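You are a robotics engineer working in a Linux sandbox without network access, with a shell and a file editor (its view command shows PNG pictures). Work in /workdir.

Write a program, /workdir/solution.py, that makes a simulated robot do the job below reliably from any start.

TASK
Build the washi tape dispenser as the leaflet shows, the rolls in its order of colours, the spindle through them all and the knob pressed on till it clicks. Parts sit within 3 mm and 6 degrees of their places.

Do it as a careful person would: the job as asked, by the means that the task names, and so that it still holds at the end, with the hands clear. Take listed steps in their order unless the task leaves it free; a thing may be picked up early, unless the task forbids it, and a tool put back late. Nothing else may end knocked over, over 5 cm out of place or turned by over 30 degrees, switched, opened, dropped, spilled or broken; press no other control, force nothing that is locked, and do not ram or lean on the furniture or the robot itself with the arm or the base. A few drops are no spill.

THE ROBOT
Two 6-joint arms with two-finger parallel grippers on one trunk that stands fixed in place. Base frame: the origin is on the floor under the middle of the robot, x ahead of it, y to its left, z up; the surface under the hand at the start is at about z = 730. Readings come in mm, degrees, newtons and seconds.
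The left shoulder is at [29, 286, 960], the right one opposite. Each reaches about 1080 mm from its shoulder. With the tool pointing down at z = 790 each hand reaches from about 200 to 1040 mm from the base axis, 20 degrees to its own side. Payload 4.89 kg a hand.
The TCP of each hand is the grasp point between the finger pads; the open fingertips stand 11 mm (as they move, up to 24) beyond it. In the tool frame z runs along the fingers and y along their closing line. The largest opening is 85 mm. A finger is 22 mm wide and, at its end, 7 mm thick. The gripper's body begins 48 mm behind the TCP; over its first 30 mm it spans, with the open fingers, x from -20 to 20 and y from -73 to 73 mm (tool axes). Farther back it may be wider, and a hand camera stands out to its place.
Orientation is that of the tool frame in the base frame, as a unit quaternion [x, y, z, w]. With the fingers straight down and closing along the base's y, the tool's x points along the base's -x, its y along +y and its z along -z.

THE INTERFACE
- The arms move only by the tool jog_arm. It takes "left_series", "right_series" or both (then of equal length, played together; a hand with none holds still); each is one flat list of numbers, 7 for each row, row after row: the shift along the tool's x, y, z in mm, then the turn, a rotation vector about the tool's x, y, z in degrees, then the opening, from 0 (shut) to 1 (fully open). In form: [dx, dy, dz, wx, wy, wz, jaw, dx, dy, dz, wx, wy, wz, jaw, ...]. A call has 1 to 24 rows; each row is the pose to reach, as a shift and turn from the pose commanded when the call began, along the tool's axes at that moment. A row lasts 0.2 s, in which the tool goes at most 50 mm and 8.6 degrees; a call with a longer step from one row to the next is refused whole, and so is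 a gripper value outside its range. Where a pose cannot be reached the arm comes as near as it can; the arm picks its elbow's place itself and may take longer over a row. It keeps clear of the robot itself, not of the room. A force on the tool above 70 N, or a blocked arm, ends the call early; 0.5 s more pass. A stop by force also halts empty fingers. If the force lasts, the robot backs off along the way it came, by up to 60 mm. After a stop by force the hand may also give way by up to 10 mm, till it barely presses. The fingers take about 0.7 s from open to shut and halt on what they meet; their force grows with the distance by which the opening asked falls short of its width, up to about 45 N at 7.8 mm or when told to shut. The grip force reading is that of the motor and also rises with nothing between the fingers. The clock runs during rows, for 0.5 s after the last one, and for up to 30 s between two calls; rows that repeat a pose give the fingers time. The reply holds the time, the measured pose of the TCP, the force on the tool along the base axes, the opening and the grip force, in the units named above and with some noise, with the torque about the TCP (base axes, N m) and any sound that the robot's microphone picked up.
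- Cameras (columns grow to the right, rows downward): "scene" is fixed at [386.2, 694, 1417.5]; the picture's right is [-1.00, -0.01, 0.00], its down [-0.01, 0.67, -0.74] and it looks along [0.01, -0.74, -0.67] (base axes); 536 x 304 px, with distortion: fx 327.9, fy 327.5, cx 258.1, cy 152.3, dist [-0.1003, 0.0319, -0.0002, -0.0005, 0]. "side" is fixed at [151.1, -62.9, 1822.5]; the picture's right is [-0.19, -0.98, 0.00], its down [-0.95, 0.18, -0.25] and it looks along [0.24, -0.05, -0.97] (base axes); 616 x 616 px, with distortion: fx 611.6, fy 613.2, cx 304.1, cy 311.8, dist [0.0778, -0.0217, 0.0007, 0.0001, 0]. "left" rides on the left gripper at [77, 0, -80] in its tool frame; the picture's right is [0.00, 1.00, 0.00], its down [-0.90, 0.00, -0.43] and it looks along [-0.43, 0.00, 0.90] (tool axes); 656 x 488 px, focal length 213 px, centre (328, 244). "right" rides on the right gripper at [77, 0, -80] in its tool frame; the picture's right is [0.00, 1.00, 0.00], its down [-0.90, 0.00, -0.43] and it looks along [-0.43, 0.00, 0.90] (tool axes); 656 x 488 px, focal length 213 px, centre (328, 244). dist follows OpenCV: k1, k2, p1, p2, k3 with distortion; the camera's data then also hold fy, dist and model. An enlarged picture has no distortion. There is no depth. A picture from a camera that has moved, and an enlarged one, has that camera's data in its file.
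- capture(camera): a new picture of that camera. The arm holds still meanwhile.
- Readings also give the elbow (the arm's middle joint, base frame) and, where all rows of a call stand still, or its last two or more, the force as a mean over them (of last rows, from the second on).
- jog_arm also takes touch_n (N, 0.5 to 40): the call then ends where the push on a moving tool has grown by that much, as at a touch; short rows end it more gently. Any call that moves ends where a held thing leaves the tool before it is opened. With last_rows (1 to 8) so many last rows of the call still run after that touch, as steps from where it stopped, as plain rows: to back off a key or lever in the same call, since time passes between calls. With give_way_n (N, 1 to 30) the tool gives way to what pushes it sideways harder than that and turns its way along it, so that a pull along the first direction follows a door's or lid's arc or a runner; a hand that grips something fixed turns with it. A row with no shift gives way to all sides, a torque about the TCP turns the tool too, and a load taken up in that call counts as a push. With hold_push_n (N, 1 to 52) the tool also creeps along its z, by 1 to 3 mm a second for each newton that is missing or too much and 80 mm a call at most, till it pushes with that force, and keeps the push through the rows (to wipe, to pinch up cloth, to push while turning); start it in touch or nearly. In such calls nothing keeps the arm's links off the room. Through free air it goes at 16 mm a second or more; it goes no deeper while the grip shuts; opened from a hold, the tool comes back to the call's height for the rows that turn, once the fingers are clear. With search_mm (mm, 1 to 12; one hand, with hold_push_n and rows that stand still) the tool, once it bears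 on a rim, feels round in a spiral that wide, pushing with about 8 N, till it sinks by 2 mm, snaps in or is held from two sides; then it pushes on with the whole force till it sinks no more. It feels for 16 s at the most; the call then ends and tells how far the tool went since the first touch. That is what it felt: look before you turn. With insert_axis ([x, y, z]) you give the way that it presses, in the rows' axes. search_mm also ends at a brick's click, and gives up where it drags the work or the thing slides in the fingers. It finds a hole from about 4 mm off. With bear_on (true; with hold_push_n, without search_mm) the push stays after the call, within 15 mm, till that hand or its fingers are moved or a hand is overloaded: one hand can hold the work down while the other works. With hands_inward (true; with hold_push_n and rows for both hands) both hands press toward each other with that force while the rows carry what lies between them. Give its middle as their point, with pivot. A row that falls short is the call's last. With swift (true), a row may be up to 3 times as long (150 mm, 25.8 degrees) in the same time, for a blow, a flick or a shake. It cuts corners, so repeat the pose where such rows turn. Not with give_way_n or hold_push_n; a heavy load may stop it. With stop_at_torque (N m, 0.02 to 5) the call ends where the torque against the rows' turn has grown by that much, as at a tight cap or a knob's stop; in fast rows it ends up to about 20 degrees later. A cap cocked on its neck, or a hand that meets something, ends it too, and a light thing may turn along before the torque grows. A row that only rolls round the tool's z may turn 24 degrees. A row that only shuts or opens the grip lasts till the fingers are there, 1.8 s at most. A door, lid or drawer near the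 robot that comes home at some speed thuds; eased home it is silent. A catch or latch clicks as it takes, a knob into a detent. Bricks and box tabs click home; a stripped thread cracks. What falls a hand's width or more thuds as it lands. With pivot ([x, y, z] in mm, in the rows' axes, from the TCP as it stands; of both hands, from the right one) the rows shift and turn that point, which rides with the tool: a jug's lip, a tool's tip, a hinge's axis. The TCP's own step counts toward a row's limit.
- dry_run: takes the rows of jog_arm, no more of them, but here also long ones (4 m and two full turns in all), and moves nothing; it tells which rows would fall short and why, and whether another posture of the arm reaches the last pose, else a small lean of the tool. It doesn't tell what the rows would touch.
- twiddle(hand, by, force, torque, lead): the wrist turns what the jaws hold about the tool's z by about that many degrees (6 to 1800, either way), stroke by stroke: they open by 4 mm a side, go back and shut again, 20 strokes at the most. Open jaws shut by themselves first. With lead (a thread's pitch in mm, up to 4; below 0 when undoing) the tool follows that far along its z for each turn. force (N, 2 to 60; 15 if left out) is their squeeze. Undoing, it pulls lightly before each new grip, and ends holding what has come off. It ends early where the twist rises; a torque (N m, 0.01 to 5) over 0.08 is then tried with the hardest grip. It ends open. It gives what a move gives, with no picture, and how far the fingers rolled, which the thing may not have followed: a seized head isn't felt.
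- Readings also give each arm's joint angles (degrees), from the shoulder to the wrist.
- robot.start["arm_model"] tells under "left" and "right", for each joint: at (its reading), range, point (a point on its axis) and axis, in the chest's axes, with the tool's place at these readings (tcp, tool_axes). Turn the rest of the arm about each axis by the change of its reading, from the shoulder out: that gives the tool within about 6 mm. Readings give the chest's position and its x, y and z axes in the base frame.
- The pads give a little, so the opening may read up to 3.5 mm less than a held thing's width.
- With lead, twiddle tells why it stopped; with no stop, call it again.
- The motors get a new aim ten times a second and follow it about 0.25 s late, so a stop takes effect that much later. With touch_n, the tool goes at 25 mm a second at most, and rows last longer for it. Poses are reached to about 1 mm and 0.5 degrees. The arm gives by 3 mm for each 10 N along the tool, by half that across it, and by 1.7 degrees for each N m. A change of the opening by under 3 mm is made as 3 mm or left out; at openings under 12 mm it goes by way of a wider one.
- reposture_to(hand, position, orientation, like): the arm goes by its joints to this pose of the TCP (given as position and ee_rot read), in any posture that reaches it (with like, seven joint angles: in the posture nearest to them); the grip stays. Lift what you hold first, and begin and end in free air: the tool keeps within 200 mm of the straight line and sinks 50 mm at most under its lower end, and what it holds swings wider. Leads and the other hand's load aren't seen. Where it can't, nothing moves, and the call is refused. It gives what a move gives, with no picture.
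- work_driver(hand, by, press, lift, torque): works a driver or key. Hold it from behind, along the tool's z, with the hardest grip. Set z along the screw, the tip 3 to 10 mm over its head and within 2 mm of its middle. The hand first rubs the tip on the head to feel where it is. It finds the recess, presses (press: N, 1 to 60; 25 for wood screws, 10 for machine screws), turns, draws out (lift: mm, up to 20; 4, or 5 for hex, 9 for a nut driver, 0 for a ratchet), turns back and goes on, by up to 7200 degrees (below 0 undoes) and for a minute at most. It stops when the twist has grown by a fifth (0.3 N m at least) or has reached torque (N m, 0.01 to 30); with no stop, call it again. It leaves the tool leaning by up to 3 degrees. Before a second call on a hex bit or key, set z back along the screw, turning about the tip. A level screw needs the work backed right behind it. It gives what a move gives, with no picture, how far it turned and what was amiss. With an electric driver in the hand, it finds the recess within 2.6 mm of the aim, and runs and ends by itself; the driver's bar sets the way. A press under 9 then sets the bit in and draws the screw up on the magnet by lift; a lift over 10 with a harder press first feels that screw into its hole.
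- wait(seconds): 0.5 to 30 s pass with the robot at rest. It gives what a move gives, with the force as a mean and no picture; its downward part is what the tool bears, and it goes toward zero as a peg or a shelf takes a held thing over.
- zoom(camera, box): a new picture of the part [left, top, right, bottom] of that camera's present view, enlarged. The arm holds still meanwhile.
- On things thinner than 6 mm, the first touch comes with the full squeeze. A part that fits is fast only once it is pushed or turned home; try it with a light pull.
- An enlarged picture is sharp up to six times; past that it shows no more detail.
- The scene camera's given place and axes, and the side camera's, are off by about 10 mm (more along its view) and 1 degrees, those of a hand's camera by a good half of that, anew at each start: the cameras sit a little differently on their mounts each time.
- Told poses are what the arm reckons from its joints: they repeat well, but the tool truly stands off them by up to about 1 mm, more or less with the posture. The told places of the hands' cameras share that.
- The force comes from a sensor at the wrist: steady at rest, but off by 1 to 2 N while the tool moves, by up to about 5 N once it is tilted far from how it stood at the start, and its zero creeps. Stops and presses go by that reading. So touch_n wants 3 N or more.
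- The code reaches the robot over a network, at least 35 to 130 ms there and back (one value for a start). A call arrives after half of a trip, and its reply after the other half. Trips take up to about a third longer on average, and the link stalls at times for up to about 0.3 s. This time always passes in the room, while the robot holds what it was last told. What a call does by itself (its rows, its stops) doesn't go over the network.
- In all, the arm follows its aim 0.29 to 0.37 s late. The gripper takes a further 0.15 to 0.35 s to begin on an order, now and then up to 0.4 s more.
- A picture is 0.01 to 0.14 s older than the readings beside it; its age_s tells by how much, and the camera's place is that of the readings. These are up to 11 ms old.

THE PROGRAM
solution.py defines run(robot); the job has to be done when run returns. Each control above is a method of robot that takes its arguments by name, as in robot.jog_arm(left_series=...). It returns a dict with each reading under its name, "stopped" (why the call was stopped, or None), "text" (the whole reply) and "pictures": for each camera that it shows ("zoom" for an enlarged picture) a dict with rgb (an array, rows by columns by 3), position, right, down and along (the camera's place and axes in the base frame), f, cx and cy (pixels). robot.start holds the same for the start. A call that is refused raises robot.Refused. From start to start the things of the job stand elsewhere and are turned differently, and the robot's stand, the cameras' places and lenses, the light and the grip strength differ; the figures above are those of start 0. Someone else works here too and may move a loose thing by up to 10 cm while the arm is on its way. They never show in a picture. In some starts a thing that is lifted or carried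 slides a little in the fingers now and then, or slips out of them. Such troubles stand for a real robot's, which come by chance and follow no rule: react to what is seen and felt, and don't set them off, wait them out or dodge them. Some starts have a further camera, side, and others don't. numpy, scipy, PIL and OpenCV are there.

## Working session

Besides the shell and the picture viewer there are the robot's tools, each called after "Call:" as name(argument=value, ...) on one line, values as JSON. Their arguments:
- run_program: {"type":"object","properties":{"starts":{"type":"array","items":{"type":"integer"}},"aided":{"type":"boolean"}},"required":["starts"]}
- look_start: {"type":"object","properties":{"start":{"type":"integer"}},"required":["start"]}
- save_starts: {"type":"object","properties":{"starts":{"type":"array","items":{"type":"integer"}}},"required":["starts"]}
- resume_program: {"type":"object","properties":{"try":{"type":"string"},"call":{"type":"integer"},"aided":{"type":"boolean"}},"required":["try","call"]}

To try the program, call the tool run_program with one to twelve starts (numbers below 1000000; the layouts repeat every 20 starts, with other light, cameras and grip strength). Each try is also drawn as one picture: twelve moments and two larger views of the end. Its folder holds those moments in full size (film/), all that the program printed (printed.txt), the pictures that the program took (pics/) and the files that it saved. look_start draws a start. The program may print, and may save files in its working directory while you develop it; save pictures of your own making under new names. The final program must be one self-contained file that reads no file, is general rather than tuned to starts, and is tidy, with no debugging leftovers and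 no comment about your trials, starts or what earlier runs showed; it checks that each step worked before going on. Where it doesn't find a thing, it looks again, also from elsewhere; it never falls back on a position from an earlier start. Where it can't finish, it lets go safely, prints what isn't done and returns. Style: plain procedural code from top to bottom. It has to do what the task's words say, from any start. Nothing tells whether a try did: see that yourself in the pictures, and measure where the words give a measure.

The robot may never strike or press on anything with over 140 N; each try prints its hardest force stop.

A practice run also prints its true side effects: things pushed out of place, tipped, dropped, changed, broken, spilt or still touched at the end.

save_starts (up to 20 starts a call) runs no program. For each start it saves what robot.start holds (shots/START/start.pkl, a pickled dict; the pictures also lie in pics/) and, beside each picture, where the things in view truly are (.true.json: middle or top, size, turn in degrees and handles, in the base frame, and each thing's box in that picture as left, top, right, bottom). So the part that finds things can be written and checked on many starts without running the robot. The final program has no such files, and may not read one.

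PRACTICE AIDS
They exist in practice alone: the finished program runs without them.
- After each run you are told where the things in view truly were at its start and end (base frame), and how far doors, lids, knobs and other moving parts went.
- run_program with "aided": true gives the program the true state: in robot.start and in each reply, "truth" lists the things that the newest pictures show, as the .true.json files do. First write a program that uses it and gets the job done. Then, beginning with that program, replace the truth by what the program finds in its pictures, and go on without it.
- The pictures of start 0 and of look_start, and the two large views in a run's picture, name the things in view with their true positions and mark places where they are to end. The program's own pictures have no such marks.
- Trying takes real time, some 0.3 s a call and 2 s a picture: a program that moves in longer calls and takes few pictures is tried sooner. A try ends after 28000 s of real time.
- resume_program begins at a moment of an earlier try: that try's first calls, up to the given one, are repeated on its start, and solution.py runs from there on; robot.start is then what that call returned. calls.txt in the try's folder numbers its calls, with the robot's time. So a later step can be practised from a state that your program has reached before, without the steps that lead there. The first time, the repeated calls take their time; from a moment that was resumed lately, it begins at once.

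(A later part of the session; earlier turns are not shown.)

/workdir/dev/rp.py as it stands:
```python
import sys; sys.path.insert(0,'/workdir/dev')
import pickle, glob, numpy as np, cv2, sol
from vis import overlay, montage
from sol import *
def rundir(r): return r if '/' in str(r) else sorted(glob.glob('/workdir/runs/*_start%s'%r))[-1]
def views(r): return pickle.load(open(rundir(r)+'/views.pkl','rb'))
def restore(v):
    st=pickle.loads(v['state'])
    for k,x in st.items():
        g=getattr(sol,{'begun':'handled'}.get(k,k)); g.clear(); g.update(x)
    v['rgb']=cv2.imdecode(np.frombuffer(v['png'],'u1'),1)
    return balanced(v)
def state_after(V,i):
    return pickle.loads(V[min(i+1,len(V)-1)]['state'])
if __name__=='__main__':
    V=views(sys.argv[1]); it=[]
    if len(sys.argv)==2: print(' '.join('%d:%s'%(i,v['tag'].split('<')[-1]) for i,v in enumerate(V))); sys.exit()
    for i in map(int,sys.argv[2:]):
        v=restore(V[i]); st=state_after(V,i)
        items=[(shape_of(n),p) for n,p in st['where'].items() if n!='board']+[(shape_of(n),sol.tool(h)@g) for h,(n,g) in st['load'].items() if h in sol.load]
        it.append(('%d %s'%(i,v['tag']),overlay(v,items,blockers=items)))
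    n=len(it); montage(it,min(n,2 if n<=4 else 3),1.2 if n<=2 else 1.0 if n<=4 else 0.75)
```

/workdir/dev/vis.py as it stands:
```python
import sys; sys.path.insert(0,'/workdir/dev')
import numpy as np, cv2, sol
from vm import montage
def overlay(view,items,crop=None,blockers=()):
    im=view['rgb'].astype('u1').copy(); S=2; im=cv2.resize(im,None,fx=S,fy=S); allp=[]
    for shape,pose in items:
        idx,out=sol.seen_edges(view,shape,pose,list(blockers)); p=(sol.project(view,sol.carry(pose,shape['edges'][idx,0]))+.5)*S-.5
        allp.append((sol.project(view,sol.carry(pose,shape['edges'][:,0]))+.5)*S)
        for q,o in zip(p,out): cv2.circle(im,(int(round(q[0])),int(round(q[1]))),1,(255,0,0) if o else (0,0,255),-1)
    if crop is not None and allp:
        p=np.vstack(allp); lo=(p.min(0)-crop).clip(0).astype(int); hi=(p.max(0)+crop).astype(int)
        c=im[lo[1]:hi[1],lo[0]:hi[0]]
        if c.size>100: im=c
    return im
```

Call:
run_program(starts=[1,2,5,13,16,18,4,6], aided=true)

```text
start 1: the program ran to its end; ended at 886 s after 576 calls; force stops 0; side effects: none; picture: runs/018_start1/film.png
truly, at the start (base frame, mm): white cheek middle [820.0, 250.0, 766.0], turned 0.0 degrees; white cheek middle [740.0, 250.0, 766.0], turned 0.0 degrees; pink washi roll middle [710.0, 56.0, 745.0], turned 5.0 degrees; orange washi roll middle [666.0, -325.0, 743.0], turned 116.0 degrees; yellow washi roll middle [870.0, -363.0, 745.0], turned 102.0 degrees; green washi roll middle [726.0, -19.0, 745.0], turned 15.0 degrees; teal washi roll middle [763.0, -121.0, 745.0], turned 131.0 degrees; blue washi roll middle [668.0, -134.0, 744.0], turned -9.0 degrees; purple washi roll middle [893.0, -288.0, 745.0], turned -7.0 degrees; wooden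 spindle middle [945.0, 34.0, 756.0], turned -86.0 degrees; gold front bar middle [938.0, 229.0, 751.0], turned 125.0 degrees; wooden back rail middle [773.0, 417.0, 744.0], turned -98.0 degrees; red end knob middle [681.0, 126.0, 746.0], turned 161.0 degrees
truly, at the end (base frame, mm): white cheek middle [814.0, -45.0, 774.0], turned 90.0 degrees; white cheek middle [814.0, 107.0, 774.0], turned 90.0 degrees; pink washi roll middle [814.0, 89.0, 779.0], turned 0.0 degrees; orange washi roll middle [814.0, 69.0, 779.0], turned -180.0 degrees; yellow washi roll middle [814.0, 50.0, 779.0], turned -180.0 degrees; green washi roll middle [814.0, 31.0, 779.0], turned 0.0 degrees; teal washi roll middle [814.0, 12.0, 779.0], turned -180.0 degrees; blue washi roll middle [814.0, -8.0, 779.0], turned 0.0 degrees; purple washi roll middle [814.0, -27.0, 779.0], turned 0.0 degrees; wooden spindle middle [814.0, 27.0, 779.0], turned 0.0 degrees; gold front bar middle [781.0, 30.0, 792.0], turned 90.0 degrees; wooden back rail middle [847.0, 30.0, 792.0], turned -90.0 degrees; red end knob middle [814.0, 119.0, 779.0], turned -180.0 degrees; shut purple tin middle [950.0, 530.0, 740.0], turned -78.0 degrees; red ribbon reel middle [950.0, -470.0, 739.0], turned -90.0 degrees; white ribbon reel middle [1002.0, -532.0, 739.0], turned -90.0 degrees
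The dispenser is built.
end 885.8

start 2: the program ran to its end; ended at 1310 s after 914 calls; force stops 0; side effects: none; picture: runs/018_start2/film.png
truly, at the start (base frame, mm): white cheek middle [520.0, 250.0, 766.0], turned 0.0 degrees; white cheek middle [440.0, 250.0, 766.0], turned 0.0 degrees; pink washi roll middle [404.0, -18.0, 745.0], turned 49.0 degrees; orange washi roll middle [626.0, -362.0, 745.0], turned -39.0 degrees; yellow washi roll middle [541.0, -180.0, 745.0], turned -130.0 degrees; green washi roll middle [537.0, -115.0, 745.0], turned 2.0 degrees; teal washi roll middle [572.0, -286.0, 745.0], turned -99.0 degrees; blue washi roll middle [662.0, -104.0, 745.0], turned 2.0 degrees; purple washi roll middle [364.0, -160.0, 743.0], turned -151.0 degrees; wooden spindle middle [645.0, 34.0, 756.0], turned -88.0 degrees; gold front bar middle [544.0, 443.0, 739.0], turned 177.0 degrees; wooden back rail middle [669.0, 368.0, 748.0], turned -96.0 degrees; red end knob middle [395.0, 354.0, 746.0], turned 23.0 degrees; red ribbon reel middle [650.0, -470.0, 739.0], turned -90.0 degrees; dispenser base middle [515.0, 30.0, 752.0], turned -90.0 degrees; green project board middle [535.0, 30.0, 738.0], turned -90.0 degrees
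truly, at the end (base frame, mm): white cheek middle [517.0, -45.0, 774.0], turned 90.0 degrees; white cheek middle [517.0, 108.0, 781.0], turned 90.0 degrees; pink washi roll middle [516.0, 89.0, 779.0], turned 0.0 degrees; orange washi roll middle [516.0, 70.0, 779.0], turned 0.0 degrees; yellow washi roll middle [516.0, 51.0, 779.0], turned -180.0 degrees; green washi roll middle [516.0, 31.0, 779.0], turned 0.0 degrees; teal washi roll middle [516.0, 12.0, 779.0], turned -180.0 degrees; blue washi roll middle [516.0, -8.0, 779.0], turned 0.0 degrees; purple washi roll middle [516.0, -27.0, 779.0], turned -180.0 degrees; wooden spindle middle [517.0, 20.0, 779.0], turned 180.0 degrees; gold front bar middle [544.0, 443.0, 739.0], turned 177.0 degrees; wooden back rail middle [669.0, 368.0, 748.0], turned -96.0 degrees; red end knob middle [413.0, 168.0, 755.0], turned -42.0 degrees; shut purple tin middle [650.0, 530.0, 740.0], turned -78.0 degrees; red ribbon reel middle [650.0, -470.0, 739.0], turned -90.0 degrees; white ribbon reel middle [702.0, -532.0, 739.0], turned -90.0 degrees
Not done: knob, rail, bar
end 1310.4

start 5: the program ran to its end; ended at 813 s after 584 calls; force stops 0; side effects: none; picture: runs/018_start5/film.png
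truly, at the start (base frame, mm): white cheek middle [420.0, 250.0, 766.0], turned 0.0 degrees; white cheek middle [340.0, 250.0, 766.0], turned 0.0 degrees; pink washi roll middle [557.0, -110.0, 745.0], turned -179.0 degrees; orange washi roll middle [450.0, -223.0, 745.0], turned -78.0 degrees; yellow washi roll middle [282.0, -378.0, 743.0], turned 11.0 degrees; green washi roll middle [489.0, -326.0, 745.0], turned 109.0 degrees; teal washi roll middle [418.0, -111.0, 745.0], turned -72.0 degrees; blue washi roll middle [569.0, -312.0, 745.0], turned 178.0 degrees; purple washi roll middle [330.0, -277.0, 745.0], turned -8.0 degrees; wooden spindle middle [545.0, 34.0, 756.0], turned -86.0 degrees; gold front bar middle [522.0, 355.0, 744.0], turned 168.0 degrees; wooden back rail middle [359.0, 422.0, 744.0], turned -5.0 degrees; red end knob middle [311.0, 122.0, 746.0], turned 180.0 degrees; dispenser leaflet middle [753.0, 11.0, 863.0], turned -98.0 degrees; shut green tin middle [657.0, 525.0, 740.0], turned -85.0 degrees; shut purple tin middle [550.0, 530.0, 740.0], turned -78.0 degrees
truly, at the end (base frame, mm): white cheek middle [414.0, -46.0, 774.0], turned 90.0 degrees; white cheek middle [414.0, 107.0, 774.0], turned 90.0 degrees; pink washi roll middle [415.0, 89.0, 779.0], turned 180.0 degrees; orange washi roll middle [415.0, 70.0, 779.0], turned 0.0 degrees; yellow washi roll middle [415.0, 51.0, 779.0], turned 0.0 degrees; green washi roll middle [415.0, 31.0, 779.0], turned 180.0 degrees; teal washi roll middle [415.0, 12.0, 779.0], turned 180.0 degrees; blue washi roll middle [415.0, -8.0, 779.0], turned 180.0 degrees; purple washi roll middle [415.0, -27.0, 779.0], turned 0.0 degrees; wooden spindle middle [414.0, 27.0, 779.0], turned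 0.0 degrees; gold front bar middle [381.0, 30.0, 792.0], turned 90.0 degrees; wooden back rail middle [447.0, 30.0, 792.0], turned -90.0 degrees; red end knob middle [414.0, 119.0, 779.0], turned 180.0 degrees; shut purple tin middle [550.0, 530.0, 740.0], turned -78.0 degrees; red ribbon reel middle [550.0, -470.0, 739.0], turned -90.0 degrees; blue ribbon reel middle [645.0, -465.0, 739.0], turned -90.0 degrees
711 s: the bar slipped out of the fingers
731 s: the bar slipped out of the fingers
The dispenser is built.
end 813.0

start 13: the program ran to its end; ended at 795 s after 565 calls; force stops 0; side effects: none; picture: runs/018_start13/film.png
truly, at the start (base frame, mm): white cheek middle [720.0, 150.0, 766.0], turned 0.0 degrees; white cheek middle [640.0, 150.0, 766.0], turned 0.0 degrees; pink washi roll middle [813.0, -360.0, 745.0], turned 78.0 degrees; orange washi roll middle [733.0, -358.0, 745.0], turned 115.0 degrees; yellow washi roll middle [623.0, -128.0, 745.0], turned 155.0 degrees; green washi roll middle [812.0, -453.0, 745.0], turned -151.0 degrees; teal washi roll middle [657.0, -244.0, 745.0], turned 63.0 degrees; blue washi roll middle [722.0, -426.0, 745.0], turned -1.0 degrees; purple washi roll middle [874.0, -374.0, 745.0], turned -93.0 degrees; wooden spindle middle [845.0, -66.0, 756.0], turned -84.0 degrees; gold front bar middle [805.0, 175.0, 751.0], turned -90.0 degrees; wooden back rail middle [873.0, 243.0, 750.0], turned 63.0 degrees; red end knob middle [635.0, 342.0, 743.0], turned 175.0 degrees; shut purple tin middle [850.0, 430.0, 740.0], turned -78.0 degrees; dispenser base middle [715.0, -70.0, 752.0], turned -90.0 degrees; green project board middle [735.0, -70.0, 738.0], turned -90.0 degrees
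truly, at the end (base frame, mm): white cheek middle [716.0, -147.0, 774.0], turned 90.0 degrees; white cheek middle [715.0, 5.0, 774.0], turned 90.0 degrees; pink washi roll middle [716.0, -13.0, 779.0], turned 0.0 degrees; orange washi roll middle [716.0, -31.0, 779.0], turned -180.0 degrees; yellow washi roll middle [716.0, -51.0, 779.0], turned -180.0 degrees; green washi roll middle [716.0, -70.0, 779.0], turned -180.0 degrees; teal washi roll middle [716.0, -90.0, 779.0], turned 0.0 degrees; blue washi roll middle [716.0, -109.0, 779.0], turned 0.0 degrees; purple washi roll middle [716.0, -128.0, 779.0], turned 0.0 degrees; wooden spindle middle [716.0, -74.0, 779.0], turned 174.0 degrees; gold front bar middle [682.0, -72.0, 792.0], turned -90.0 degrees; wooden back rail middle [749.0, -71.0, 792.0], turned 90.0 degrees; red end knob middle [715.0, 18.0, 779.0], turned -180.0 degrees; shut purple tin middle [850.0, 430.0, 740.0], turned -78.0 degrees; red ribbon reel middle [850.0, -570.0, 739.0], turned -90.0 degrees; white ribbon reel middle [902.0, -632.0, 739.0], turned -90.0 degrees
286 s: the yellow is no longer where it was
The dispenser is built.
end 795.0

start 16: the program ran to its end; ended at 716 s after 461 calls; force stops 0; side effects: wd rail is still touched; picture: runs/018_start16/film.png
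truly, at the start (base frame, mm): white cheek middle [420.0, 50.0, 766.0], turned 0.0 degrees; white cheek middle [340.0, 50.0, 766.0], turned 0.0 degrees; pink washi roll middle [589.0, -457.0, 745.0], turned 171.0 degrees; orange washi roll middle [472.0, -330.0, 745.0], turned 111.0 degrees; yellow washi roll middle [547.0, -569.0, 745.0], turned -35.0 degrees; green washi roll middle [539.0, -313.0, 745.0], turned 8.0 degrees; teal washi roll middle [290.0, -118.0, 745.0], turned 27.0 degrees; blue washi roll middle [351.0, -353.0, 745.0], turned 77.0 degrees; purple washi roll middle [284.0, -445.0, 745.0], turned -18.0 degrees; wooden spindle middle [545.0, -166.0, 756.0], turned -86.0 degrees; gold front bar middle [505.0, 75.0, 751.0], turned -90.0 degrees; wooden back rail middle [614.0, 142.0, 738.0], turned 88.0 degrees; red end knob middle [438.0, 158.0, 746.0], turned -115.0 degrees; shut purple tin middle [550.0, 330.0, 740.0], turned -78.0 degrees; shut green tin middle [657.0, 325.0, 740.0], turned -85.0 degrees; dispenser leaflet middle [764.0, -181.0, 863.0], turned -85.0 degrees
truly, at the end (base frame, mm): white cheek middle [415.0, -246.0, 774.0], turned 90.0 degrees; white cheek middle [415.0, -94.0, 774.0], turned 90.0 degrees; pink washi roll middle [415.0, -112.0, 779.0], turned -180.0 degrees; orange washi roll middle [415.0, -131.0, 779.0], turned 0.0 degrees; yellow washi roll middle [415.0, -151.0, 779.0], turned 0.0 degrees; green washi roll middle [415.0, -170.0, 779.0], turned 0.0 degrees; teal washi roll middle [415.0, -190.0, 779.0], turned 0.0 degrees; blue washi roll middle [415.0, -209.0, 779.0], turned 0.0 degrees; purple washi roll middle [415.0, -228.0, 779.0], turned 0.0 degrees; wooden spindle middle [415.0, -174.0, 779.0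], turned 0.0 degrees; gold front bar middle [505.0, 75.0, 751.0], turned -90.0 degrees; wooden back rail middle [406.0, 189.0, 906.0], turned 0.0 degrees; red end knob middle [415.0, -82.0, 779.0], turned 0.0 degrees; shut purple tin middle [550.0, 330.0, 740.0], turned -78.0 degrees; red ribbon reel middle [550.0, -670.0, 739.0], turned -90.0 degrees; blue ribbon reel middle [645.0, -665.0, 739.0], turned -90.0 degrees
 is no free spot for the rail
682 s: there is no free spot for the rail
682 s: there is no free spot for the rail
682 s: there is no free spot for the rail
682 s: there is no free spot for the rail
682 s: there is no free spot for the rail
682 s: there is no free spot for the rail
682 s: there is no free spot for the rail
682 s: there is no free spot for the rail
682 s: there is no free spot for the rail
682 s: there is no free spot for the rail
682 s: there is no free spot for the rail
682 s: there is no free spot for the rail
682 s: there is no free spot for the rail
682 s: there is no free spot for the rail
682 s: there is no free spot for the rail
682 s: there is no free spot for the rail
682 s: there is no free spot for the rail
682 s: there is no free spot for the rail
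682 s: there is no free spot for the rail
682 s: there is no free spot for the rail
Not done: rail, bar
end 715.9

start 18: the program ran to its end; ended at 738 s after 516 calls; force stops 0; side effects: none; picture: runs/018_start18/film.png
truly, at the start (base frame, mm): white cheek middle [470.0, 100.0, 766.0], turned 0.0 degrees; white cheek middle [390.0, 100.0, 766.0], turned 0.0 degrees; pink washi roll middle [541.0, -274.0, 745.0], turned 142.0 degrees; orange washi roll middle [326.0, -13.0, 745.0], turned 19.0 degrees; yellow washi roll middle [529.0, -493.0, 745.0], turned 23.0 degrees; green washi roll middle [318.0, -392.0, 744.0], turned -128.0 degrees; teal washi roll middle [627.0, -306.0, 745.0], turned 55.0 degrees; blue washi roll middle [459.0, -526.0, 744.0], turned -164.0 degrees; purple washi roll middle [432.0, -337.0, 745.0], turned -156.0 degrees; wooden spindle middle [595.0, -116.0, 756.0], turned -88.0 degrees; gold front bar middle [523.0, 256.0, 744.0], turned -88.0 degrees; wooden back rail middle [638.0, 163.0, 746.0], turned -12.0 degrees; red end knob middle [571.0, 95.0, 746.0], turned -35.0 degrees; dispenser base middle [465.0, -120.0, 752.0], turned -90.0 degrees; green project board middle [485.0, -120.0, 738.0], turned -90.0 degrees; dispenser leaflet middle [810.0, -135.0, 863.0], turned -91.0 degrees
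truly, at the end (base frame, mm): white cheek middle [465.0, -196.0, 774.0], turned 90.0 degrees; white cheek middle [464.0, -44.0, 774.0], turned 90.0 degrees; pink washi roll middle [465.0, -62.0, 779.0], turned -180.0 degrees; orange washi roll middle [465.0, -82.0, 779.0], turned 0.0 degrees; yellow washi roll middle [465.0, -100.0, 779.0], turned 0.0 degrees; green washi roll middle [465.0, -120.0, 779.0], turned -180.0 degrees; teal washi roll middle [465.0, -139.0, 779.0], turned 0.0 degrees; blue washi roll middle [465.0, -158.0, 779.0], turned 0.0 degrees; purple washi roll middle [465.0, -178.0, 779.0], turned -180.0 degrees; wooden spindle middle [465.0, -124.0, 779.0], turned -180.0 degrees; gold front bar middle [432.0, -121.0, 792.0], turned -90.0 degrees; wooden back rail middle [498.0, -120.0, 792.0], turned -90.0 degrees; red end knob middle [464.0, -32.0, 779.0], turned -180.0 degrees; shut purple tin middle [600.0, 380.0, 740.0], turned -78.0 degrees; red ribbon reel middle [600.0, -620.0, 739.0], turned -90.0 degrees; blue ribbon reel middle [695.0, -615.0, 739.0], turned -90.0 degrees
The dispenser is built.
end 737.6

start 4: the program ran to its end; ended at 692 s after 473 calls; force stops 0; side effects: none; picture: runs/018_start4/film.png
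truly, at the start (base frame, mm): white cheek middle [470.0, 200.0, 766.0], turned 0.0 degrees; white cheek middle [390.0, 200.0, 766.0], turned 0.0 degrees; pink washi roll middle [351.0, -391.0, 745.0], turned 80.0 degrees; orange washi roll middle [483.0, -185.0, 745.0], turned 97.0 degrees; yellow washi roll middle [382.0, -214.0, 745.0], turned 41.0 degrees; green washi roll middle [611.0, -186.0, 745.0], turned -13.0 degrees; teal washi roll middle [315.0, 32.0, 743.0], turned -17.0 degrees; blue washi roll middle [574.0, -360.0, 745.0], turned -158.0 degrees; purple washi roll middle [314.0, -317.0, 743.0], turned -40.0 degrees; wooden spindle middle [595.0, -16.0, 756.0], turned -49.0 degrees; gold front bar middle [524.0, 219.0, 744.0], turned 95.0 degrees; wooden back rail middle [577.0, 347.0, 746.0], turned 93.0 degrees; red end knob middle [595.0, 149.0, 746.0], turned 174.0 degrees; shut purple tin middle [600.0, 480.0, 740.0], turned -78.0 degrees; shut green tin middle [707.0, 475.0, 740.0], turned -85.0 degrees; dispenser leaflet middle [791.0, -20.0, 863.0], turned -94.0 degrees
truly, at the end (base frame, mm): white cheek middle [465.0, -97.0, 774.0], turned 90.0 degrees; white cheek middle [465.0, 57.0, 774.0], turned 90.0 degrees; pink washi roll middle [465.0, 38.0, 779.0], turned 0.0 degrees; orange washi roll middle [465.0, 19.0, 779.0], turned 0.0 degrees; yellow washi roll middle [465.0, 0.0, 779.0], turned 0.0 degrees; green washi roll middle [465.0, -19.0, 779.0], turned 0.0 degrees; teal washi roll middle [445.0, -200.0, 745.0], turned 69.0 degrees; blue washi roll middle [574.0, -360.0, 745.0], turned -158.0 degrees; purple washi roll middle [314.0, -317.0, 743.0], turned -40.0 degrees; wooden spindle middle [595.0, -16.0, 756.0], turned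 -49.0 degrees; gold front bar middle [524.0, 219.0, 744.0], turned 95.0 degrees; wooden back rail middle [577.0, 347.0, 746.0], turned 93.0 degrees; red end knob middle [595.0, 149.0, 746.0], turned 174.0 degrees; shut purple tin middle [600.0, 480.0, 740.0], turned -78.0 degrees; red ribbon reel middle [600.0, -520.0, 739.0], turned -90.0 degrees; blue ribbon reel middle [695.0, -515.0, 739.0], turned -90.0 degrees
407 s: the teal cannot be made out in the fingers
409 s: the teal cannot be made out in the fingers
435 s: the teal cannot be made out in the fingers
462 s: the teal cannot be made out in the fingers
489 s: the teal cannot be made out in the fingers
516 s: the teal cannot be made out in the fingers
543 s: the teal cannot be made out in the fingers
570 s: the teal cannot be made out in the fingers
598 s: the teal cannot be made out in the fingers
625 s: the teal cannot be made out in the fingers
652 s: the teal cannot be made out in the fingers
678 s: the teal cannot be made out in the fingers
Not done: teal, blue, purple, spindle, knob, rail, bar
end 692.4

start 6: the program ran to its end; ended at 730 s after 504 calls; force stops 0; side effects: none; picture: runs/018_start6/film.png
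truly, at the start (base frame, mm): white cheek middle [720.0, 250.0, 766.0], turned 0.0 degrees; white cheek middle [640.0, 250.0, 766.0], turned 0.0 degrees; pink washi roll middle [885.0, -282.0, 745.0], turned 0.0 degrees; orange washi roll middle [587.0, 125.0, 745.0], turned -170.0 degrees; yellow washi roll middle [799.0, -113.0, 745.0], turned -104.0 degrees; green washi roll middle [617.0, -65.0, 745.0], turned -174.0 degrees; teal washi roll middle [589.0, -375.0, 744.0], turned 152.0 degrees; blue washi roll middle [755.0, -339.0, 745.0], turned -32.0 degrees; purple washi roll middle [666.0, -352.0, 745.0], turned 101.0 degrees; wooden spindle middle [845.0, 34.0, 756.0], turned -85.0 degrees; gold front bar middle [805.0, 275.0, 751.0], turned -90.0 degrees; wooden back rail middle [770.0, 421.0, 744.0], turned 13.0 degrees; red end knob middle [600.0, 55.0, 746.0], turned -128.0 degrees; dispenser base middle [715.0, 30.0, 752.0], turned -90.0 degrees; green project board middle [735.0, 30.0, 738.0], turned -90.0 degrees; red ribbon reel middle [850.0, -470.0, 739.0], turned -90.0 degrees
truly, at the end (base frame, mm): white cheek middle [715.0, -45.0, 774.0], turned 90.0 degrees; white cheek middle [715.0, 107.0, 774.0], turned 90.0 degrees; pink washi roll middle [715.0, 89.0, 779.0], turned 180.0 degrees; orange washi roll middle [715.0, 70.0, 779.0], turned 180.0 degrees; yellow washi roll middle [715.0, 50.0, 779.0], turned 180.0 degrees; green washi roll middle [715.0, 31.0, 779.0], turned 180.0 degrees; teal washi roll middle [715.0, 12.0, 779.0], turned 180.0 degrees; blue washi roll middle [715.0, -9.0, 779.0], turned 0.0 degrees; purple washi roll middle [715.0, -27.0, 779.0], turned 180.0 degrees; wooden spindle middle [715.0, 27.0, 779.0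], turned -180.0 degrees; gold front bar middle [681.0, 31.0, 792.0], turned -90.0 degrees; wooden back rail middle [748.0, 32.0, 792.0], turned 90.0 degrees; red end knob middle [715.0, 119.0, 779.0], turned 0.0 degrees; shut purple tin middle [850.0, 530.0, 740.0], turned -78.0 degrees; red ribbon reel middle [850.0, -470.0, 739.0], turned -90.0 degrees; white ribbon reel middle [902.0, -532.0, 739.0], turned -90.0 degrees
285 s: the yellow is no longer where it was
The dispenser is built.
end 729.8
```

```bash
cd /workdir
cat runs/018_start2/trace.txt | cut -c1-220 | head -150
```

```text
cal right 4 True [515.2  29.2 738.    0.    0.   -0.1] [ 1.6  3.8 -3.7  0.3 -0.   0.2]
cal left 4 True [514.4  30.2 738.    0.    0.   -0. ] [  4.   -2.1 -12.5  -0.5   0.2  -0.2]
  survey spindle 0.77 [646.  32. 755.]
  survey rail 0.28 [672. 370. 744.]
  survey bar 0.65 [543. 439. 736.]
  survey left cheek 0.48 [440. 250. 771.]
  survey right cheek 0.43 [678. 181. 772.]
  survey pink 0.47 [403. -18. 745.]
  survey orange 0.49 [ 627. -363.  746.]
  survey yellow 0.43 [ 541. -180.  745.]
  survey green 0.38 [ 537. -115.  746.]
  survey teal 0.28 [ 572. -286.  746.]
  survey blue 0.22 [ 661. -104.  746.]
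  survey purple 0.46 [ 363. -159.  737.]
  survey knob 0.79 [394. 355. 745.]
  confirm left cheek 0.74 [439.9 250.3 771.5] tilt 0 [-0.1  0.3  5.5] t97 v13 c50
  hover left cheek 0.96 [439.8 250.4 771.5] tilt 0 [-0.2  0.4  5.5] t100 v14 c53
  took left cheek left 8.0 [ 0.1 -0.2 -0.2 -0.1  0.2  0.3] tilt 0
  held left cheek 0.80 [-0.1  0.7  0.1] [-0.2  0.1 28.2] [ 0.1  0.  28.3]
  base [-0.   0.2  0.3 -0.  -0.  -0. ] 0.80
  lower left cheek 0 [ 0.1 -0.   0.1] [0.4 0.4 1. ]
  confirm left cheek 0.95 [514.2 107.5 779.4] tilt 0 [-0.8  0.5  5.4] t123 v16 c70
  seated? left cheek [-0.2  0.5  0.1] [-0. -0. -0.]
  confirm right cheek 0.10 [678.3 181.2 771.5] tilt 0 [158.3 -68.8   5.5] t125 v17 c73
  confirm right cheek 0.90 [519.2 250.4 771.7] tilt 1 [-0.8  0.4  5.7] t131 v19 c79
  hover right cheek 0.95 [519.4 250.3 771.3] tilt 0 [-0.6  0.3  5.3] t135 v20 c82
  took right cheek left 8.0 [-0.3 -0.1  0.5  0.2 -0.2  0.1] tilt 0
  held right cheek 0.84 [-0.1 -0.3  0.2] [ 0.1  0.9 28.9] [-0.3 -0.  29. ]
  base [-0.2  0.2  0.3  0.  -0.   0. ] 0.72
  lower right cheek 0 [-0.  -0.1  0.2] [-0.3  0.2  1.1]
  confirm right cheek 0.95 [514.  -46.4 779.4] tilt 0 [-1.   0.6  5.4] t158 v22 c99
  seated? right cheek [-0.2 -0.4  0.1] [ 0.1 -0.1  0.5]
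  confirm pink 0.96 [404.2 -18.8 745.8] tilt 0 [ 0.2 -0.8  0.8] t166 v23 c104
  hover pink 0.85 [404.2 -18.9 746.2] tilt 0 [ 0.2 -0.9  1.2] t169 v24 c107
  took pink right 41.6 [ 0.2  0.6  0.2 -0.   0.2  0.1] tilt 0
  held pink 0.74 [ 0.  -0.1  0. ] [-0.9 -0.5 17.1] [ 0.2  0.  16.7]
  meet [-0.5  1.2  0.1] 0.4
  held pink 0.75 [ 0.   0.7 -0. ] [ 0.6 -0.2 14.3] [ 1.7  0.3 13.5]
  base [ 0.1 -0.3  0.5 -0.   0.   0. ] 0.64
  lower pink 0 [ 0.  -0.2 -1.5] [0.6 0.1 0.9]
  confirm pink 0.55 [514.4  87.5 778. ] tilt 90 [-0.6 -0.5 -1. ] t214 v28 c137
  seated? pink [-0.1  0.3 -1.5] [ 0.2  0.3 -0. ]
  confirm orange 0.98 [ 625.9 -362.5  745.9] tilt 0 [-0.1 -0.5  0.9] t221 v29 c142
  hover orange 0.91 [ 625.9 -362.5  745.9] tilt 0 [-0.1 -0.5  0.9] t224 v30 c145
  took orange right 42.0 [-0.3 -0.1  0.2 -0.1  0.1  0.1] tilt 0
  held orange 0.83 [-0.1 -0.2  0. ] [-0.9 -0.6 17. ] [-0.3  0.  16.7]
  meet [-0.7  1.2  0.3] 0.4
  held orange 0.83 [-0.   0.7 -0. ] [ 0.  -0.  14.5] [ 1.2 -0.2 13.9]
  base [ 0.2 -0.2  0.4 -0.   0.   0.1] 0.70
  lower orange 0 [ 0.2 -0.  -2. ] [ 0.6 -0.1  0.7]
  confirm orange 0.67 [514.6  68.8 777. ] tilt 92 [-0.4 -0.2 -2. ] t268 v34 c175
  seated? orange [ 0.1  0.5 -2.4] [1.6 0.3 0. ]
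  confirm yellow 0.96 [ 540.9 -180.7  745.7] tilt 0 [-0.1 -0.7  0.7] t276 v35 c180
  hover yellow 0.92 [ 540.9 -180.6  746.2] tilt 0 [-0.1 -0.6  1.2] t278 v36 c183
  took yellow right 41.6 [-0.3  0.3  0.4 -0.1  0.2  0.2] tilt 0
  held yellow 0.81 [-0.  -0.1 -0. ] [-1.1 -1.1 17.3] [-0.3 -0.  16.9]
  meet [-0.9  1.1  0.6] 0.3
  held yellow 0.83 [ 0.   0.7 -0. ] [ 1.1  0.  14.3] [ 2.2 -0.4 13.9]
  base [ 0.2 -0.3  0.6  0.  -0.   0.1] 0.69
  lower yellow 0 [ 0.3 -0.2 -1.4] [0.  0.1 0.7]
  confirm yellow 0.62 [514.6  49.7 777.6] tilt 91 [-0.4 -0.3 -1.4] t322 v40 c213
  seated? yellow [-0.1  0.6 -2. ] [ 1.4 -0.2 -0. ]
  confirm green 0.93 [ 536.9 -115.5  746.2] tilt 0 [-0.1 -0.5  1.2] t330 v41 c218
  hover green 0.83 [ 537.1 -115.6  745.8] tilt 0 [ 0.1 -0.6  0.8] t333 v42 c221
  took green right 41.2 [-0.1 -0.5 -0.5  0.1 -0.2 -0.1] tilt 0
  held green 0.81 [ 0.1 -0.4  0. ] [-0.9  0.  16.4] [-0.1  0.  16. ]
  meet [-0.9  1.  -0.1] 0.5
  held green 0.80 [ 0.   0.4 -0. ] [ 0.3 -0.  14.5] [ 1.1  0.  13.8]
  base [ 0.3 -0.1  0.4 -0.   0.   0.1] 0.82
  lower green 0 [ 0.2 -0.1 -1.3] [0.  0.3 0.8]
  confirm green 0.55 [514.6  29.8 776. ] tilt 92 [-0.4 -0.2 -3. ] t376 v46 c251
  seated? green [-0.2 -0.3 -3.4] [ 0.9  1.7 -0. ]
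  confirm teal 0.97 [ 572.  -286.4  746. ] tilt 0 [ 0.  -0.4  1. ] t384 v47 c256
  hover teal 0.92 [ 572.  -286.5  745.9] tilt 0 [ 0.  -0.5  0.9] t387 v48 c259
  took teal right 41.2 [ 0.3  0.   0.4 -0.1 -0.2  0.1] tilt 0
  held teal 0.85 [ 0.  -0.4 -0. ] [-0.1 -0.9 17.5] [ 0.3  0.  16.9]
  meet [-0.6  0.9  0.4] 0.4
  held teal 0.83 [-0.   0.5 -0.1] [ 0.4 -0.1 13.7] [ 1.7 -0.  13.2]
  base [ 0.2 -0.7  0.5 -0.   0.   0.3] 0.85
  lower teal 0 [ 0.1 -0.1 -1.5] [0.4 0.2 0.8]
  confirm teal 0.73 [514.7  10.9 777.5] tilt 92 [-0.3 -0.1 -1.5] t429 v52 c289
  seated? teal [-0.   0.4 -2.1] [ 1.7  0.2 -0. ]
  confirm blue 0.94 [ 662.  -104.5  745.9] tilt 0 [-0.  -0.5  0.9] t438 v53 c294
  hover blue 0.88 [ 662.  -104.6  745.9] tilt 0 [-0.  -0.6  0.9] t440 v54 c297
  took blue right 41.2 [ 0.2 -0.3 -0.5  0.   0.2  0.1] tilt 0
  held blue 0.84 [ 0.1 -0.3  0. ] [-0.5 -0.7 16.7] [ 0.2  0.  16. ]
  meet [-0.8  0.8  0.3] 0.4
  held blue 0.85 [-0.   0.7  0. ] [ 1.1 -0.2 14. ] [ 2.  -0.2 13.8]
  base [ 0.1 -0.9  0.4 -0.   0.   0.3] 0.85
  lower blue 0 [-0.1  0.4  5.8] [0.1 0.3 0.3]
  held blue 0.84 [-0.   1.8 -0. ] [ 0.9 -0.2 14. ] [ 1.1 -0.2 14. ]
  base [ 0.1 -0.8  0.3 -0.   0.   0.3] 0.83
  lower blue 0.6 [-0.3 -0.4  5.7] [-0.1  0.3  0.6]
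  held blue 0.83 [-0.   0.5 -0. ] [ 0.8 -0.3 13.8] [ 0.9 -0.2 14. ]
  base [ 0.2 -0.9  0.4 -0.   0.   0.3] 0.80
  lower blue -0.6 [ 0.1 -0.4 -1.5] [-0.2  0.1  0.4]
  confirm blue 0.76 [514.7  -9.4 777.5] tilt 91 [-0.3 -0.4 -1.5] t505 v60 c339
  seated? blue [-0.1 -0.5 -1.9] [ 1.1 -0.7  0. ]
  confirm purple 0.93 [ 364.4 -160.6  743.4] tilt 15 [ 0.4 -0.6  0.4] t513 v61 c344
  hover purple 0.83 [ 364.5 -160.7  742.8] tilt 15 [ 0.5 -0.7 -0.2] t516 v62 c347
  took purple right 41.6 [ 0.5 -0.8  0.8  0.3  0.2 -0.1] tilt 15
  held purple 0.79 [ 0.1 -0.5  0. ] [ 0.2 -0.3 17.1] [ 0.5 -0.  17.3]
  meet [-0.4  0.4  0.7] 0.5
  held purple 0.80 [-0.   0.7 -0. ] [ 1.   0.1 15.1] [ 2.2  0.  14. ]
  base [ 0.4 -1.1  0.2 -0.   0.   0.3] 0.73
  lower purple 0 [ 0.  -0.3 -1.8] [-0.3  0.1  1.2]
  confirm purple 0.51 [514.8 -28.1 777.1] tilt 92 [-0.2 -0.1 -1.9] t559 v66 c377
  seated? purple [-0.3  0.1 -2.1] [ 1.6 -0.   0. ]
  confirm spindle 0.83 [645.2  32.2 756.6] tilt 90 [ 0.2 -1.8  0.6] t568 v67 c382
  hover spindle 0.81 [645.2  32.1 756.2] tilt 90 [ 0.2 -1.9  0.2] t575 v68 c386
  took spindle right 24.0 [ 0.4  0.1  0.1  0.  -0.1  0.1] tilt 15
  held spindle 0.91 [-0.   0.3  0.1] [58.5  0.8 32.3] [59.3  0.  31.9]
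  base [ 0.4 -0.8  0.1 -0.  -0.   0.4] 0.64
  fed 0.0 [ 1.1 -1.1 -0.5]
  pushed 0.0 [-0.3 -1.5 -0.1]
  confirm spindle 0.83 [515.3  23.  778.6] tilt 90 [ 0.3 -2.  -1.4] t609 v70 c406
  seated? spindle [ 0.4 -3.   0. ] [ 0.   0.3 -0. ]
  confirm knob 0.95 [394.5 354.4 744.3] tilt 1 [-0.5  0.4 -1.7] t615 v71 c411
  hover knob 0.86 [394.4 354.4 744.6] tilt 0 [-0.6  0.4 -1.4] t619 v72 c414
  took knob left 34.0 [ 0.6 -0.8  0.3 -0.3  0.2 -0.2] tilt 30
  held knob 0.86 [ 0.   0.8 -0. ] [-3.3  0.4 25.5] [-2.4  0.  25. ]
  hole? [1.52 1.7  1.77]
  pushed 0.0 [ 1.2 -0.8  1. ]
  held knob 0.92 [ 0.  -0.2 -0. ] [-4.9  0.9 25.1] [-3.3  0.4 25.5]
  base [-0.3 -0.8 -0.  -0.  -0.   0.5] 0.65
  knob on 0 0 8.5 [-0.6  8.4 -0.5] [-0.9  1.2 -1.3]
  held knob 0.91 [-0.   4.8  0. ] [-4.8  0.9 25.2] [-4.9  0.9 25.1]
  base [-0.3 -0.8  0.1  0.  -0.   0.4] 0.65
  knob on 0 1.5 4.1 [-0.1  4.1  0.1] [-1.   1.3 -1. ]
   press 3.3 4.5 [514.4, 138.9, 798.5] [515.0, -89.8, 800.1] set()
   press 5.6 5.0 [514.3, 138.6, 797.9] [515.0, -89.9, 800.2] set()
   press 7.9 10.0 [514.7, 137.8, 798.1] [515.1, -90.0, 800.2] set()
   press 10.9 10.6 [514.7, 137.6, 797.7] [515.2, -90.1, 800.2] set()
   press 12.5 11.5 [515.1, 137.2, 797.5] [515.2, -90.3, 800.3] set()
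   press 15.1 14.8 [515.1, 137.0, 797.6] [515.3, -90.3, 800.3] set()
   press 15.5 18.6 [515.1, 137.1, 797.6] [515.4, -90.1, 800.4] set()
   press 19.2 19.4 [515.3, 136.8, 797.7] [515.5, -90.3, 800.4] set()
   press 21.3 21.2 [515.4, 135.8, 798.0] [515.3, -90.9, 800.4] set()
   press 21.2 23.5 [515.6, 135.8, 798.1] [515.4, -90.8, 800.4] set()
   press 23.6 25.5 [515.6, 134.3, 797.8] [515.2, -90.8, 800.4] set()
   press 25.5 27.9 [515.6, 133.5, 797.7] [515.3, -91.4, 800.3] set()
   press 26.8 30.2 [515.6, 133.3, 797.8] [515.7, -91.6, 800.3] set()
   press 26.5 32.1 [515.3, 130.4, 797.2] [515.4, -92.3, 800.1] set()
   press 28.7 33.2 [515.6, 130.0, 797.5] [515.4, -92.5, 800.1] set()
   press 24.5 35.2 [515.8, 128.3, 797.5] [515.5, -93.4, 800.2] set()
   press 35.3 37.2 [515.6, 128.6, 797.3] [515.5, -93.5, 800.0] set()
   press 42.1 38.2 [515.5, 128.5, 797.3] [515.6, -93.6, 800.0] set()
   press 39.5 41.6 [515.6, 128.5, 797.3] [515.9, -93.5, 800.1] set()
   press 43.9 44.1 [515.6, 128.5, 797.3] [515.8, -93.5, 800.1] set()
   press 45.7 44.2 [515.6, 128.4, 797.2] [515.8, -93.5, 800.1] set()
```

```bash
cd /workdir; cat runs/018_start2/trace.txt | cut -c1-200 | sed -n 151,400p | grep -v "^   press" | head -90; python3 dev/rp.py 2 | tr ' ' '\n' | sed -n 68,100p | tr '\n' ' '
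```

```text
  confirm knob 0.74 [512.  115.5 779.6] tilt 90 [-1.  -2.5  6.6] t690 v76 c467
  seated? knob [-1.5 -1.4  1. ] [0.1 0.9 0. ]
  pushed 0.0 [ 0.  -3.3 -0.6]
  confirm knob 0.02 [512.  116.3 779.4] tilt 107 [ -1.  -29.7  33.4] t750 v77 c511
  confirm knob 0.96 [512.  145.5 746. ] tilt 0 [-1.  -0.5  0. ] t755 v79 c517
  seated? knob [ -1.4  28.5 -32.5] [90.  1.  0.]
  hover knob 0.90 [512.2 145.7 745.6] tilt 0 [-0.8 -0.3 -0.4] t763 v80 c521
  took knob left 31.6 [-0.3  0.3  0.4  0.1 -0.1  0.1] tilt 30
  held knob 0.67 [ 0.1 -0.6 -0.1] [-3.3 -0.  23.7] [-3.3  0.  23.8]
  hole? [0.53 0.69 1.96]
  confirm knob 0.86 [412.1 168.4 755.7] tilt 84 [-0.9  0.4  0.7] t787 v82 c535
  seated? knob [-101.3   51.4  -22.9] [ 9.  44.5 -0. ]
  hover knob 0.93 [412.  168.2 754.3] tilt 84 [-1.   0.2 -0.7] t794 v83 c539
  took knob left 33.6 [-0.3  0.1 -0.2  0.1 -0.2  0.2] tilt 54
  held knob 0.85 [ 0.  -0.1 -0. ] [-3.3  0.2 19.3] [-3.3 -0.  19.3]
  hole? [0.74 0.77 0.8 ]
  pushed 0.0 [-0.7 -3.3  0.7]
  held knob 0.83 [ 0.   0.3 -0. ] [-3.7  0.3 18.6] [-3.3  0.2 19.3]
  base [ 0.1 -0.8 -0.  -0.   0.   0.3] 0.69
  knob on 0 0 11.4 [ 0.1 11.4 -0. ] [-0.3  1.3 -1.2]
  held knob 0.91 [ 0.   0.1 -0. ] [-3.3  0.5 18.4] [-3.7  0.3 18.6]
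  base [ 0.4 -0.8  0.1  0.  -0.   0.2] 0.79
  knob on 0 1.5 7.8 [-0.5  7.7 -0.5] [-0.7  1.5 -1. ]
  held knob 0.91 [ 0.   0.1 -0. ] [-3.1  0.6 18.1] [-3.3  0.5 18.4]
  base [ 0.6 -0.8  0.1  0.  -0.   0.2] 0.68
  knob on 0 -1.5 5.4 [0.2 5.4 0.2] [-0.7  1.6 -1.1]
  confirm knob 0.82 [514.5 116.4 776.8] tilt 87 [-1.5 -0.6  3.8] t865 v88 c593
  seated? knob [-0.2 -0.5 -1.8] [ 3.4  0.2 -0. ]
  pushed 0.0 [ 0.  -3.8  0. ]
  confirm knob 0.04 [514.1 118.2 776.7] tilt 104 [ -1.9 -27.8  30.7] t924 v89 c637
  confirm knob 0.94 [515.4 145.8 746.1] tilt 0 [-0.6 -0.2  0.1] t928 v91 c643
  seated? knob [  0.7  28.8 -32.5] [90.1  0.3 -0. ]
  hover knob 0.85 [515.6 145.9 745.9] tilt 0 [-0.4 -0.1 -0.1] t936 v92 c647
  took knob left 31.2 [-0.2  0.2  0.1 -0.2  0.2  0. ] tilt 30
  held knob 0.63 [-0. -2.  0.] [-3.9 -0.1 24.1] [-3.2  0.  23.1]
  hole? [0.53 0.67 1.98]
  confirm knob 0.87 [412.3 168.6 755.6] tilt 84 [-0.7 -0.4  0.6] t960 v94 c661
  seated? knob [-102.4   51.6  -23. ] [ 3.  45.2  0. ]
  hover knob 0.96 [412.  168.6 752.8] tilt 84 [-1.  -0.4 -2.2] t967 v95 c665
  took knob left 33.6 [ 0.5  0.2  0.3 -0.1  0.2  0.1] tilt 54
  held knob 0.82 [-0.  -0.2  0. ] [-2.6  0.1 19.5] [-2.5  0.  19.8]
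  hole? [0.72 0.76 0.79]
  pushed 0.0 [ 0.7 -2.7  0.5]
  held knob 0.92 [ 0.  -0.2 -0. ] [-3.1  0.4 19.2] [-2.6  0.1 19.5]
  base [ 0.5 -0.8 -0.1 -0.   0.   0.2] 0.64
  knob on 0 0 10.5 [-0.1 10.5 -0. ] [-0.3  1.1 -1. ]
  held knob 0.95 [ 0.  -0.2 -0. ] [-2.8  0.6 19.4] [-3.1  0.4 19.2]
  base [ 0.5 -0.8 -0.  -0.   0.   0.2] 0.73
  knob on 0 1.5 6.0 [-0.6  6.   0.3] [-0.2  0.7 -0.9]
  held knob 0.95 [ 0.   0.3 -0. ] [-3.   0.7 19.1] [-2.8  0.6 19.4]
  base [ 0.6 -0.7 -0.  -0.   0.   0.1] 0.59
  knob on 0 -1.5 3.6 [0.3 3.6 0.2] [-0.2  1.  -0.4]
  confirm knob 0.79 [515.2 116.2 777.2] tilt 88 [-0.8 -0.8  4.2] t1040 v100 c719
  seated? knob [ 0.4 -0.8 -1.3] [ 1.8  0.6 -0. ]
  pushed 0.0 [ 0.4 -2.3  0.1]
  confirm knob 0.04 [514.9 117.6 777.1] tilt 106 [ -2.1 -28.4  31.1] t1098 v101 c763
  confirm knob 0.94 [515.9 145.6 745.9] tilt 0 [-1.1 -0.4 -0.1] t1103 v103 c769
  seated? knob [  1.1  28.7 -32.5] [90.   0.5 -0. ]
  hover knob 0.88 [516.1 145.8 745.7] tilt 0 [-0.9 -0.2 -0.3] t1111 v104 c773
  took knob left 31.6 [-0.1  0.3  0.4 -0.1  0.   0.1] tilt 30
  held knob 0.61 [-0.1 -0.6  0. ] [-3.5 -0.  23.1] [-3.1 -0.  23.6]
  hole? [0.57 0.65 1.99]
  confirm knob 0.87 [413.3 169.2 755.8] tilt 84 [-0.7  0.2  0.8] t1134 v106 c787
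  seated? knob [-101.6   52.2  -22.7] [-1.4 45.4  0. ]
  hover knob 0.94 [413.1 168.9 753.9] tilt 84 [-0.9 -0.1 -1.1] t1141 v107 c791
  took knob left 33.6 [-0.7  0.3 -0.1 -0.1  0.2 -0. ] tilt 54
  held knob 0.86 [ 0. -0. -0.] [-3.3  0.2 19.7] [-3.7  0.  19.4]
  hole? [0.73 0.77 0.82]
  pushed 0.0 [-0.3 -3.2  0. ]
  held knob 0.92 [-0.   0.2  0. ] [-3.4  0.3 19.2] [-3.3  0.2 19.7]
  base [ 0.8 -0.8  0.   0.   0.   0.1] 0.57
  knob on 0 0 10.9 [ 0.2 10.9  0.5] [-0.3  1.5 -1.3]
  held knob 0.86 [ 0.   0.3 -0. ] [-3.   0.4 18.8] [-3.4  0.3 19.2]
  base [ 0.7 -0.8  0.   0.  -0.   0.1] 0.74
  knob on 0 1.5 6.9 [0.1 6.9 0.1] [-0.2  0.9 -0.7]
  held knob 0.85 [ 0.   0.1 -0. ] [-2.9  0.6 18.1] [-3.   0.4 18.8]
  base [ 0.5 -0.8  0.   0.  -0.   0.1] 0.53
  knob on 0 -1.5 5.1 [0.1 5.1 0.3] [ 0.   1.1 -0.5]
  confirm knob 0.84 [514.1 117.7 776.1] tilt 86 [-1.9 -0.3  3.1] t1213 v112 c845
  seated? knob [-0.7  0.7 -2.4] [ 3.9  0.9 -0. ]
  pushed 0.0 [ 0.8 -2.5  0.5]
67:confirm 68:take 69:aim_at_seat 70:confirm 71:confirm 72:take 73:fit_knob 74:aim_at_seat 75:aim_at_seat 76:confirm 77:confirm 78:advance 79:confirm 80:take 81:fit_knob 82:confirm 83:take 84:fit_knob 85:aim_at_seat 86:aim_at_seat 87:aim_at_seat 88:confirm 89:confirm 90:advance 91:confirm 92:take 93:fit_knob 94:confirm 95:take 96:fit_knob 97:aim_at_seat 98:aim_at_seat 99:aim_at_seat 
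```

```bash
cd /workdir; for s in 1 5 13 16 18 6; do echo == $s; grep -E "^  (pushed|fed|knob on|hole|seated\? (spindle|knob))" runs/018_start$s/trace.txt; grep "^   press" runs/018_start$s/trace.txt | sed -n '1p;$p' ; grep -c "^   press" runs/018_start$s/trace.txt;  done
```

```text
== 1
  fed 0.0 [ 1.9 -3.   0.5]
  pushed 0.0 [-1.  -1.   0.7]
  seated? spindle [ 1.2 -1.2 -0.3] [-1.5 -0.  -0. ]
  hole? [1.43 1.59 1.66]
  pushed 0.0 [-1.1 -1.2 -0.3]
  knob on 0 0 0.5 [0.3 0.5 0.4] [ 2.1 -0.3  0.9]
  seated? knob [0.5 0.2 0.4] [ 0.1  0.2 -0. ]
   press 2.4 1.2 [813.9, 135.0, 793.0] [813.0, -85.5, 800.2] set()
   press 11.7 8.6 [814.4, 134.5, 793.4] [813.6, -84.2, 800.2] {'snap'}
6
== 5
  fed 118.7 [ 0.5  0.  -0.4]
  fed 0.0 [ 0.4 -0.1 -0.4]
  pushed 0.0 [ 0.  -1.3  0.3]
  seated? spindle [ 0.6 -1.6  0. ] [-0.  0. -0.]
  hole? [1.53 1.63 1.73]
  pushed 0.0 [-0.1 -0.4  0.1]
  knob on 0 0 0.7 [ 0.2  0.7 -0.4] [ 1.3  6.  -3. ]
  seated? knob [ 0.5 -0.8 -0.7] [-0.1  1.7 -0. ]
   press 3.0 2.7 [414.0, 137.0, 794.3] [414.4, -83.9, 799.7] set()
   press 11.0 9.4 [414.2, 135.7, 794.4] [414.5, -83.6, 799.6] {'snap'}
5
== 13
  fed 0.0 [-0.6 -0.1 -0.7]
  pushed 0.0 [-1.   0.   0.3]
  seated? spindle [-0.1 -1.5  0. ] [-0.   0.3  0. ]
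  hole? [1.43 1.63 1.73]
  pushed 0.0 [-0.9 -0.1 -0.1]
  knob on 0 0 1.1 [ 0.1  1.1 -0.3] [0.4 1.7 3. ]
  seated? knob [-0.7  1.3 -0.6] [-0.1 -0.1  0. ]
   press 1.8 3.0 [715.2, 31.9, 793.3] [716.1, -184.9, 799.5] set()
   press 21.6 16.8 [715.7, 31.2, 793.0] [716.1, -183.6, 799.6] {'snap'}
10
== 16
  fed 0.0 [-0.8 -1.4  0.6]
  pushed 0.0 [-0.4 -1.8  1. ]
  seated? spindle [ 0.8 -1.6  0. ] [-0.   0.3 -0. ]
  hole? [1.45 1.58 1.65]
  pushed 0.0 [-0.4 -1.6  0.7]
  knob on 0 0 0.9 [0.8 0.8 0.1] [ 0.2 -0.7  2.9]
  seated? knob [ 0.6  1.5 -0.6] [ 0.3 -0.1 -0. ]
   press 1.5 1.2 [413.8, -65.4, 795.9] [413.9, -285.9, 800.1] set()
   press 12.2 9.1 [414.5, -65.8, 795.4] [414.1, -284.7, 799.9] {'snap'}
5
== 18
  fed 0.0 [-0.2  0.5  0.1]
  pushed 0.0 [0.  0.6 0.9]
  seated? spindle [-0.4 -2.   0.1] [0.  0.1 0. ]
  hole? [1.38 1.5  1.59]
  pushed 0.0 [-0.1  0.9  0.7]
  knob on 0 0 0.5 [0.3 0.4 0.1] [-0.2  6.2  0. ]
  seated? knob [ 1.   0.8 -0.1] [-0.   0.3  0. ]
   press 3.4 3.7 [464.4, -13.5, 795.2] [464.9, -235.0, 800.3] set()
   press 13.3 9.7 [464.9, -14.0, 794.7] [465.5, -234.5, 800.1] {'snap'}
5
== 6
  fed 119.5 [0.5 0.8 0. ]
  fed 0.0 [ 0.1 -0.1 -1. ]
  pushed 0.0 [ 0.5 -0.5  0.1]
  seated? spindle [-0.  -1.3  0. ] [-0.  -0.1 -0. ]
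  hole? [1.37 1.51 1.65]
  pushed 0.0 [0.6 0.  0. ]
  knob on 0 0 0.2 [0.5 0.1 0.5] [ 1.2  1.9 -0.5]
  seated? knob [ 1.  -0.4 -0.6] [0. 0. 0.]
   press 2.9 2.5 [715.0, 137.0, 793.6] [715.0, -83.8, 799.4] set()
   press 14.5 12.6 [715.4, 136.3, 793.5] [715.7, -82.9, 799.5] {'snap'}
7
```

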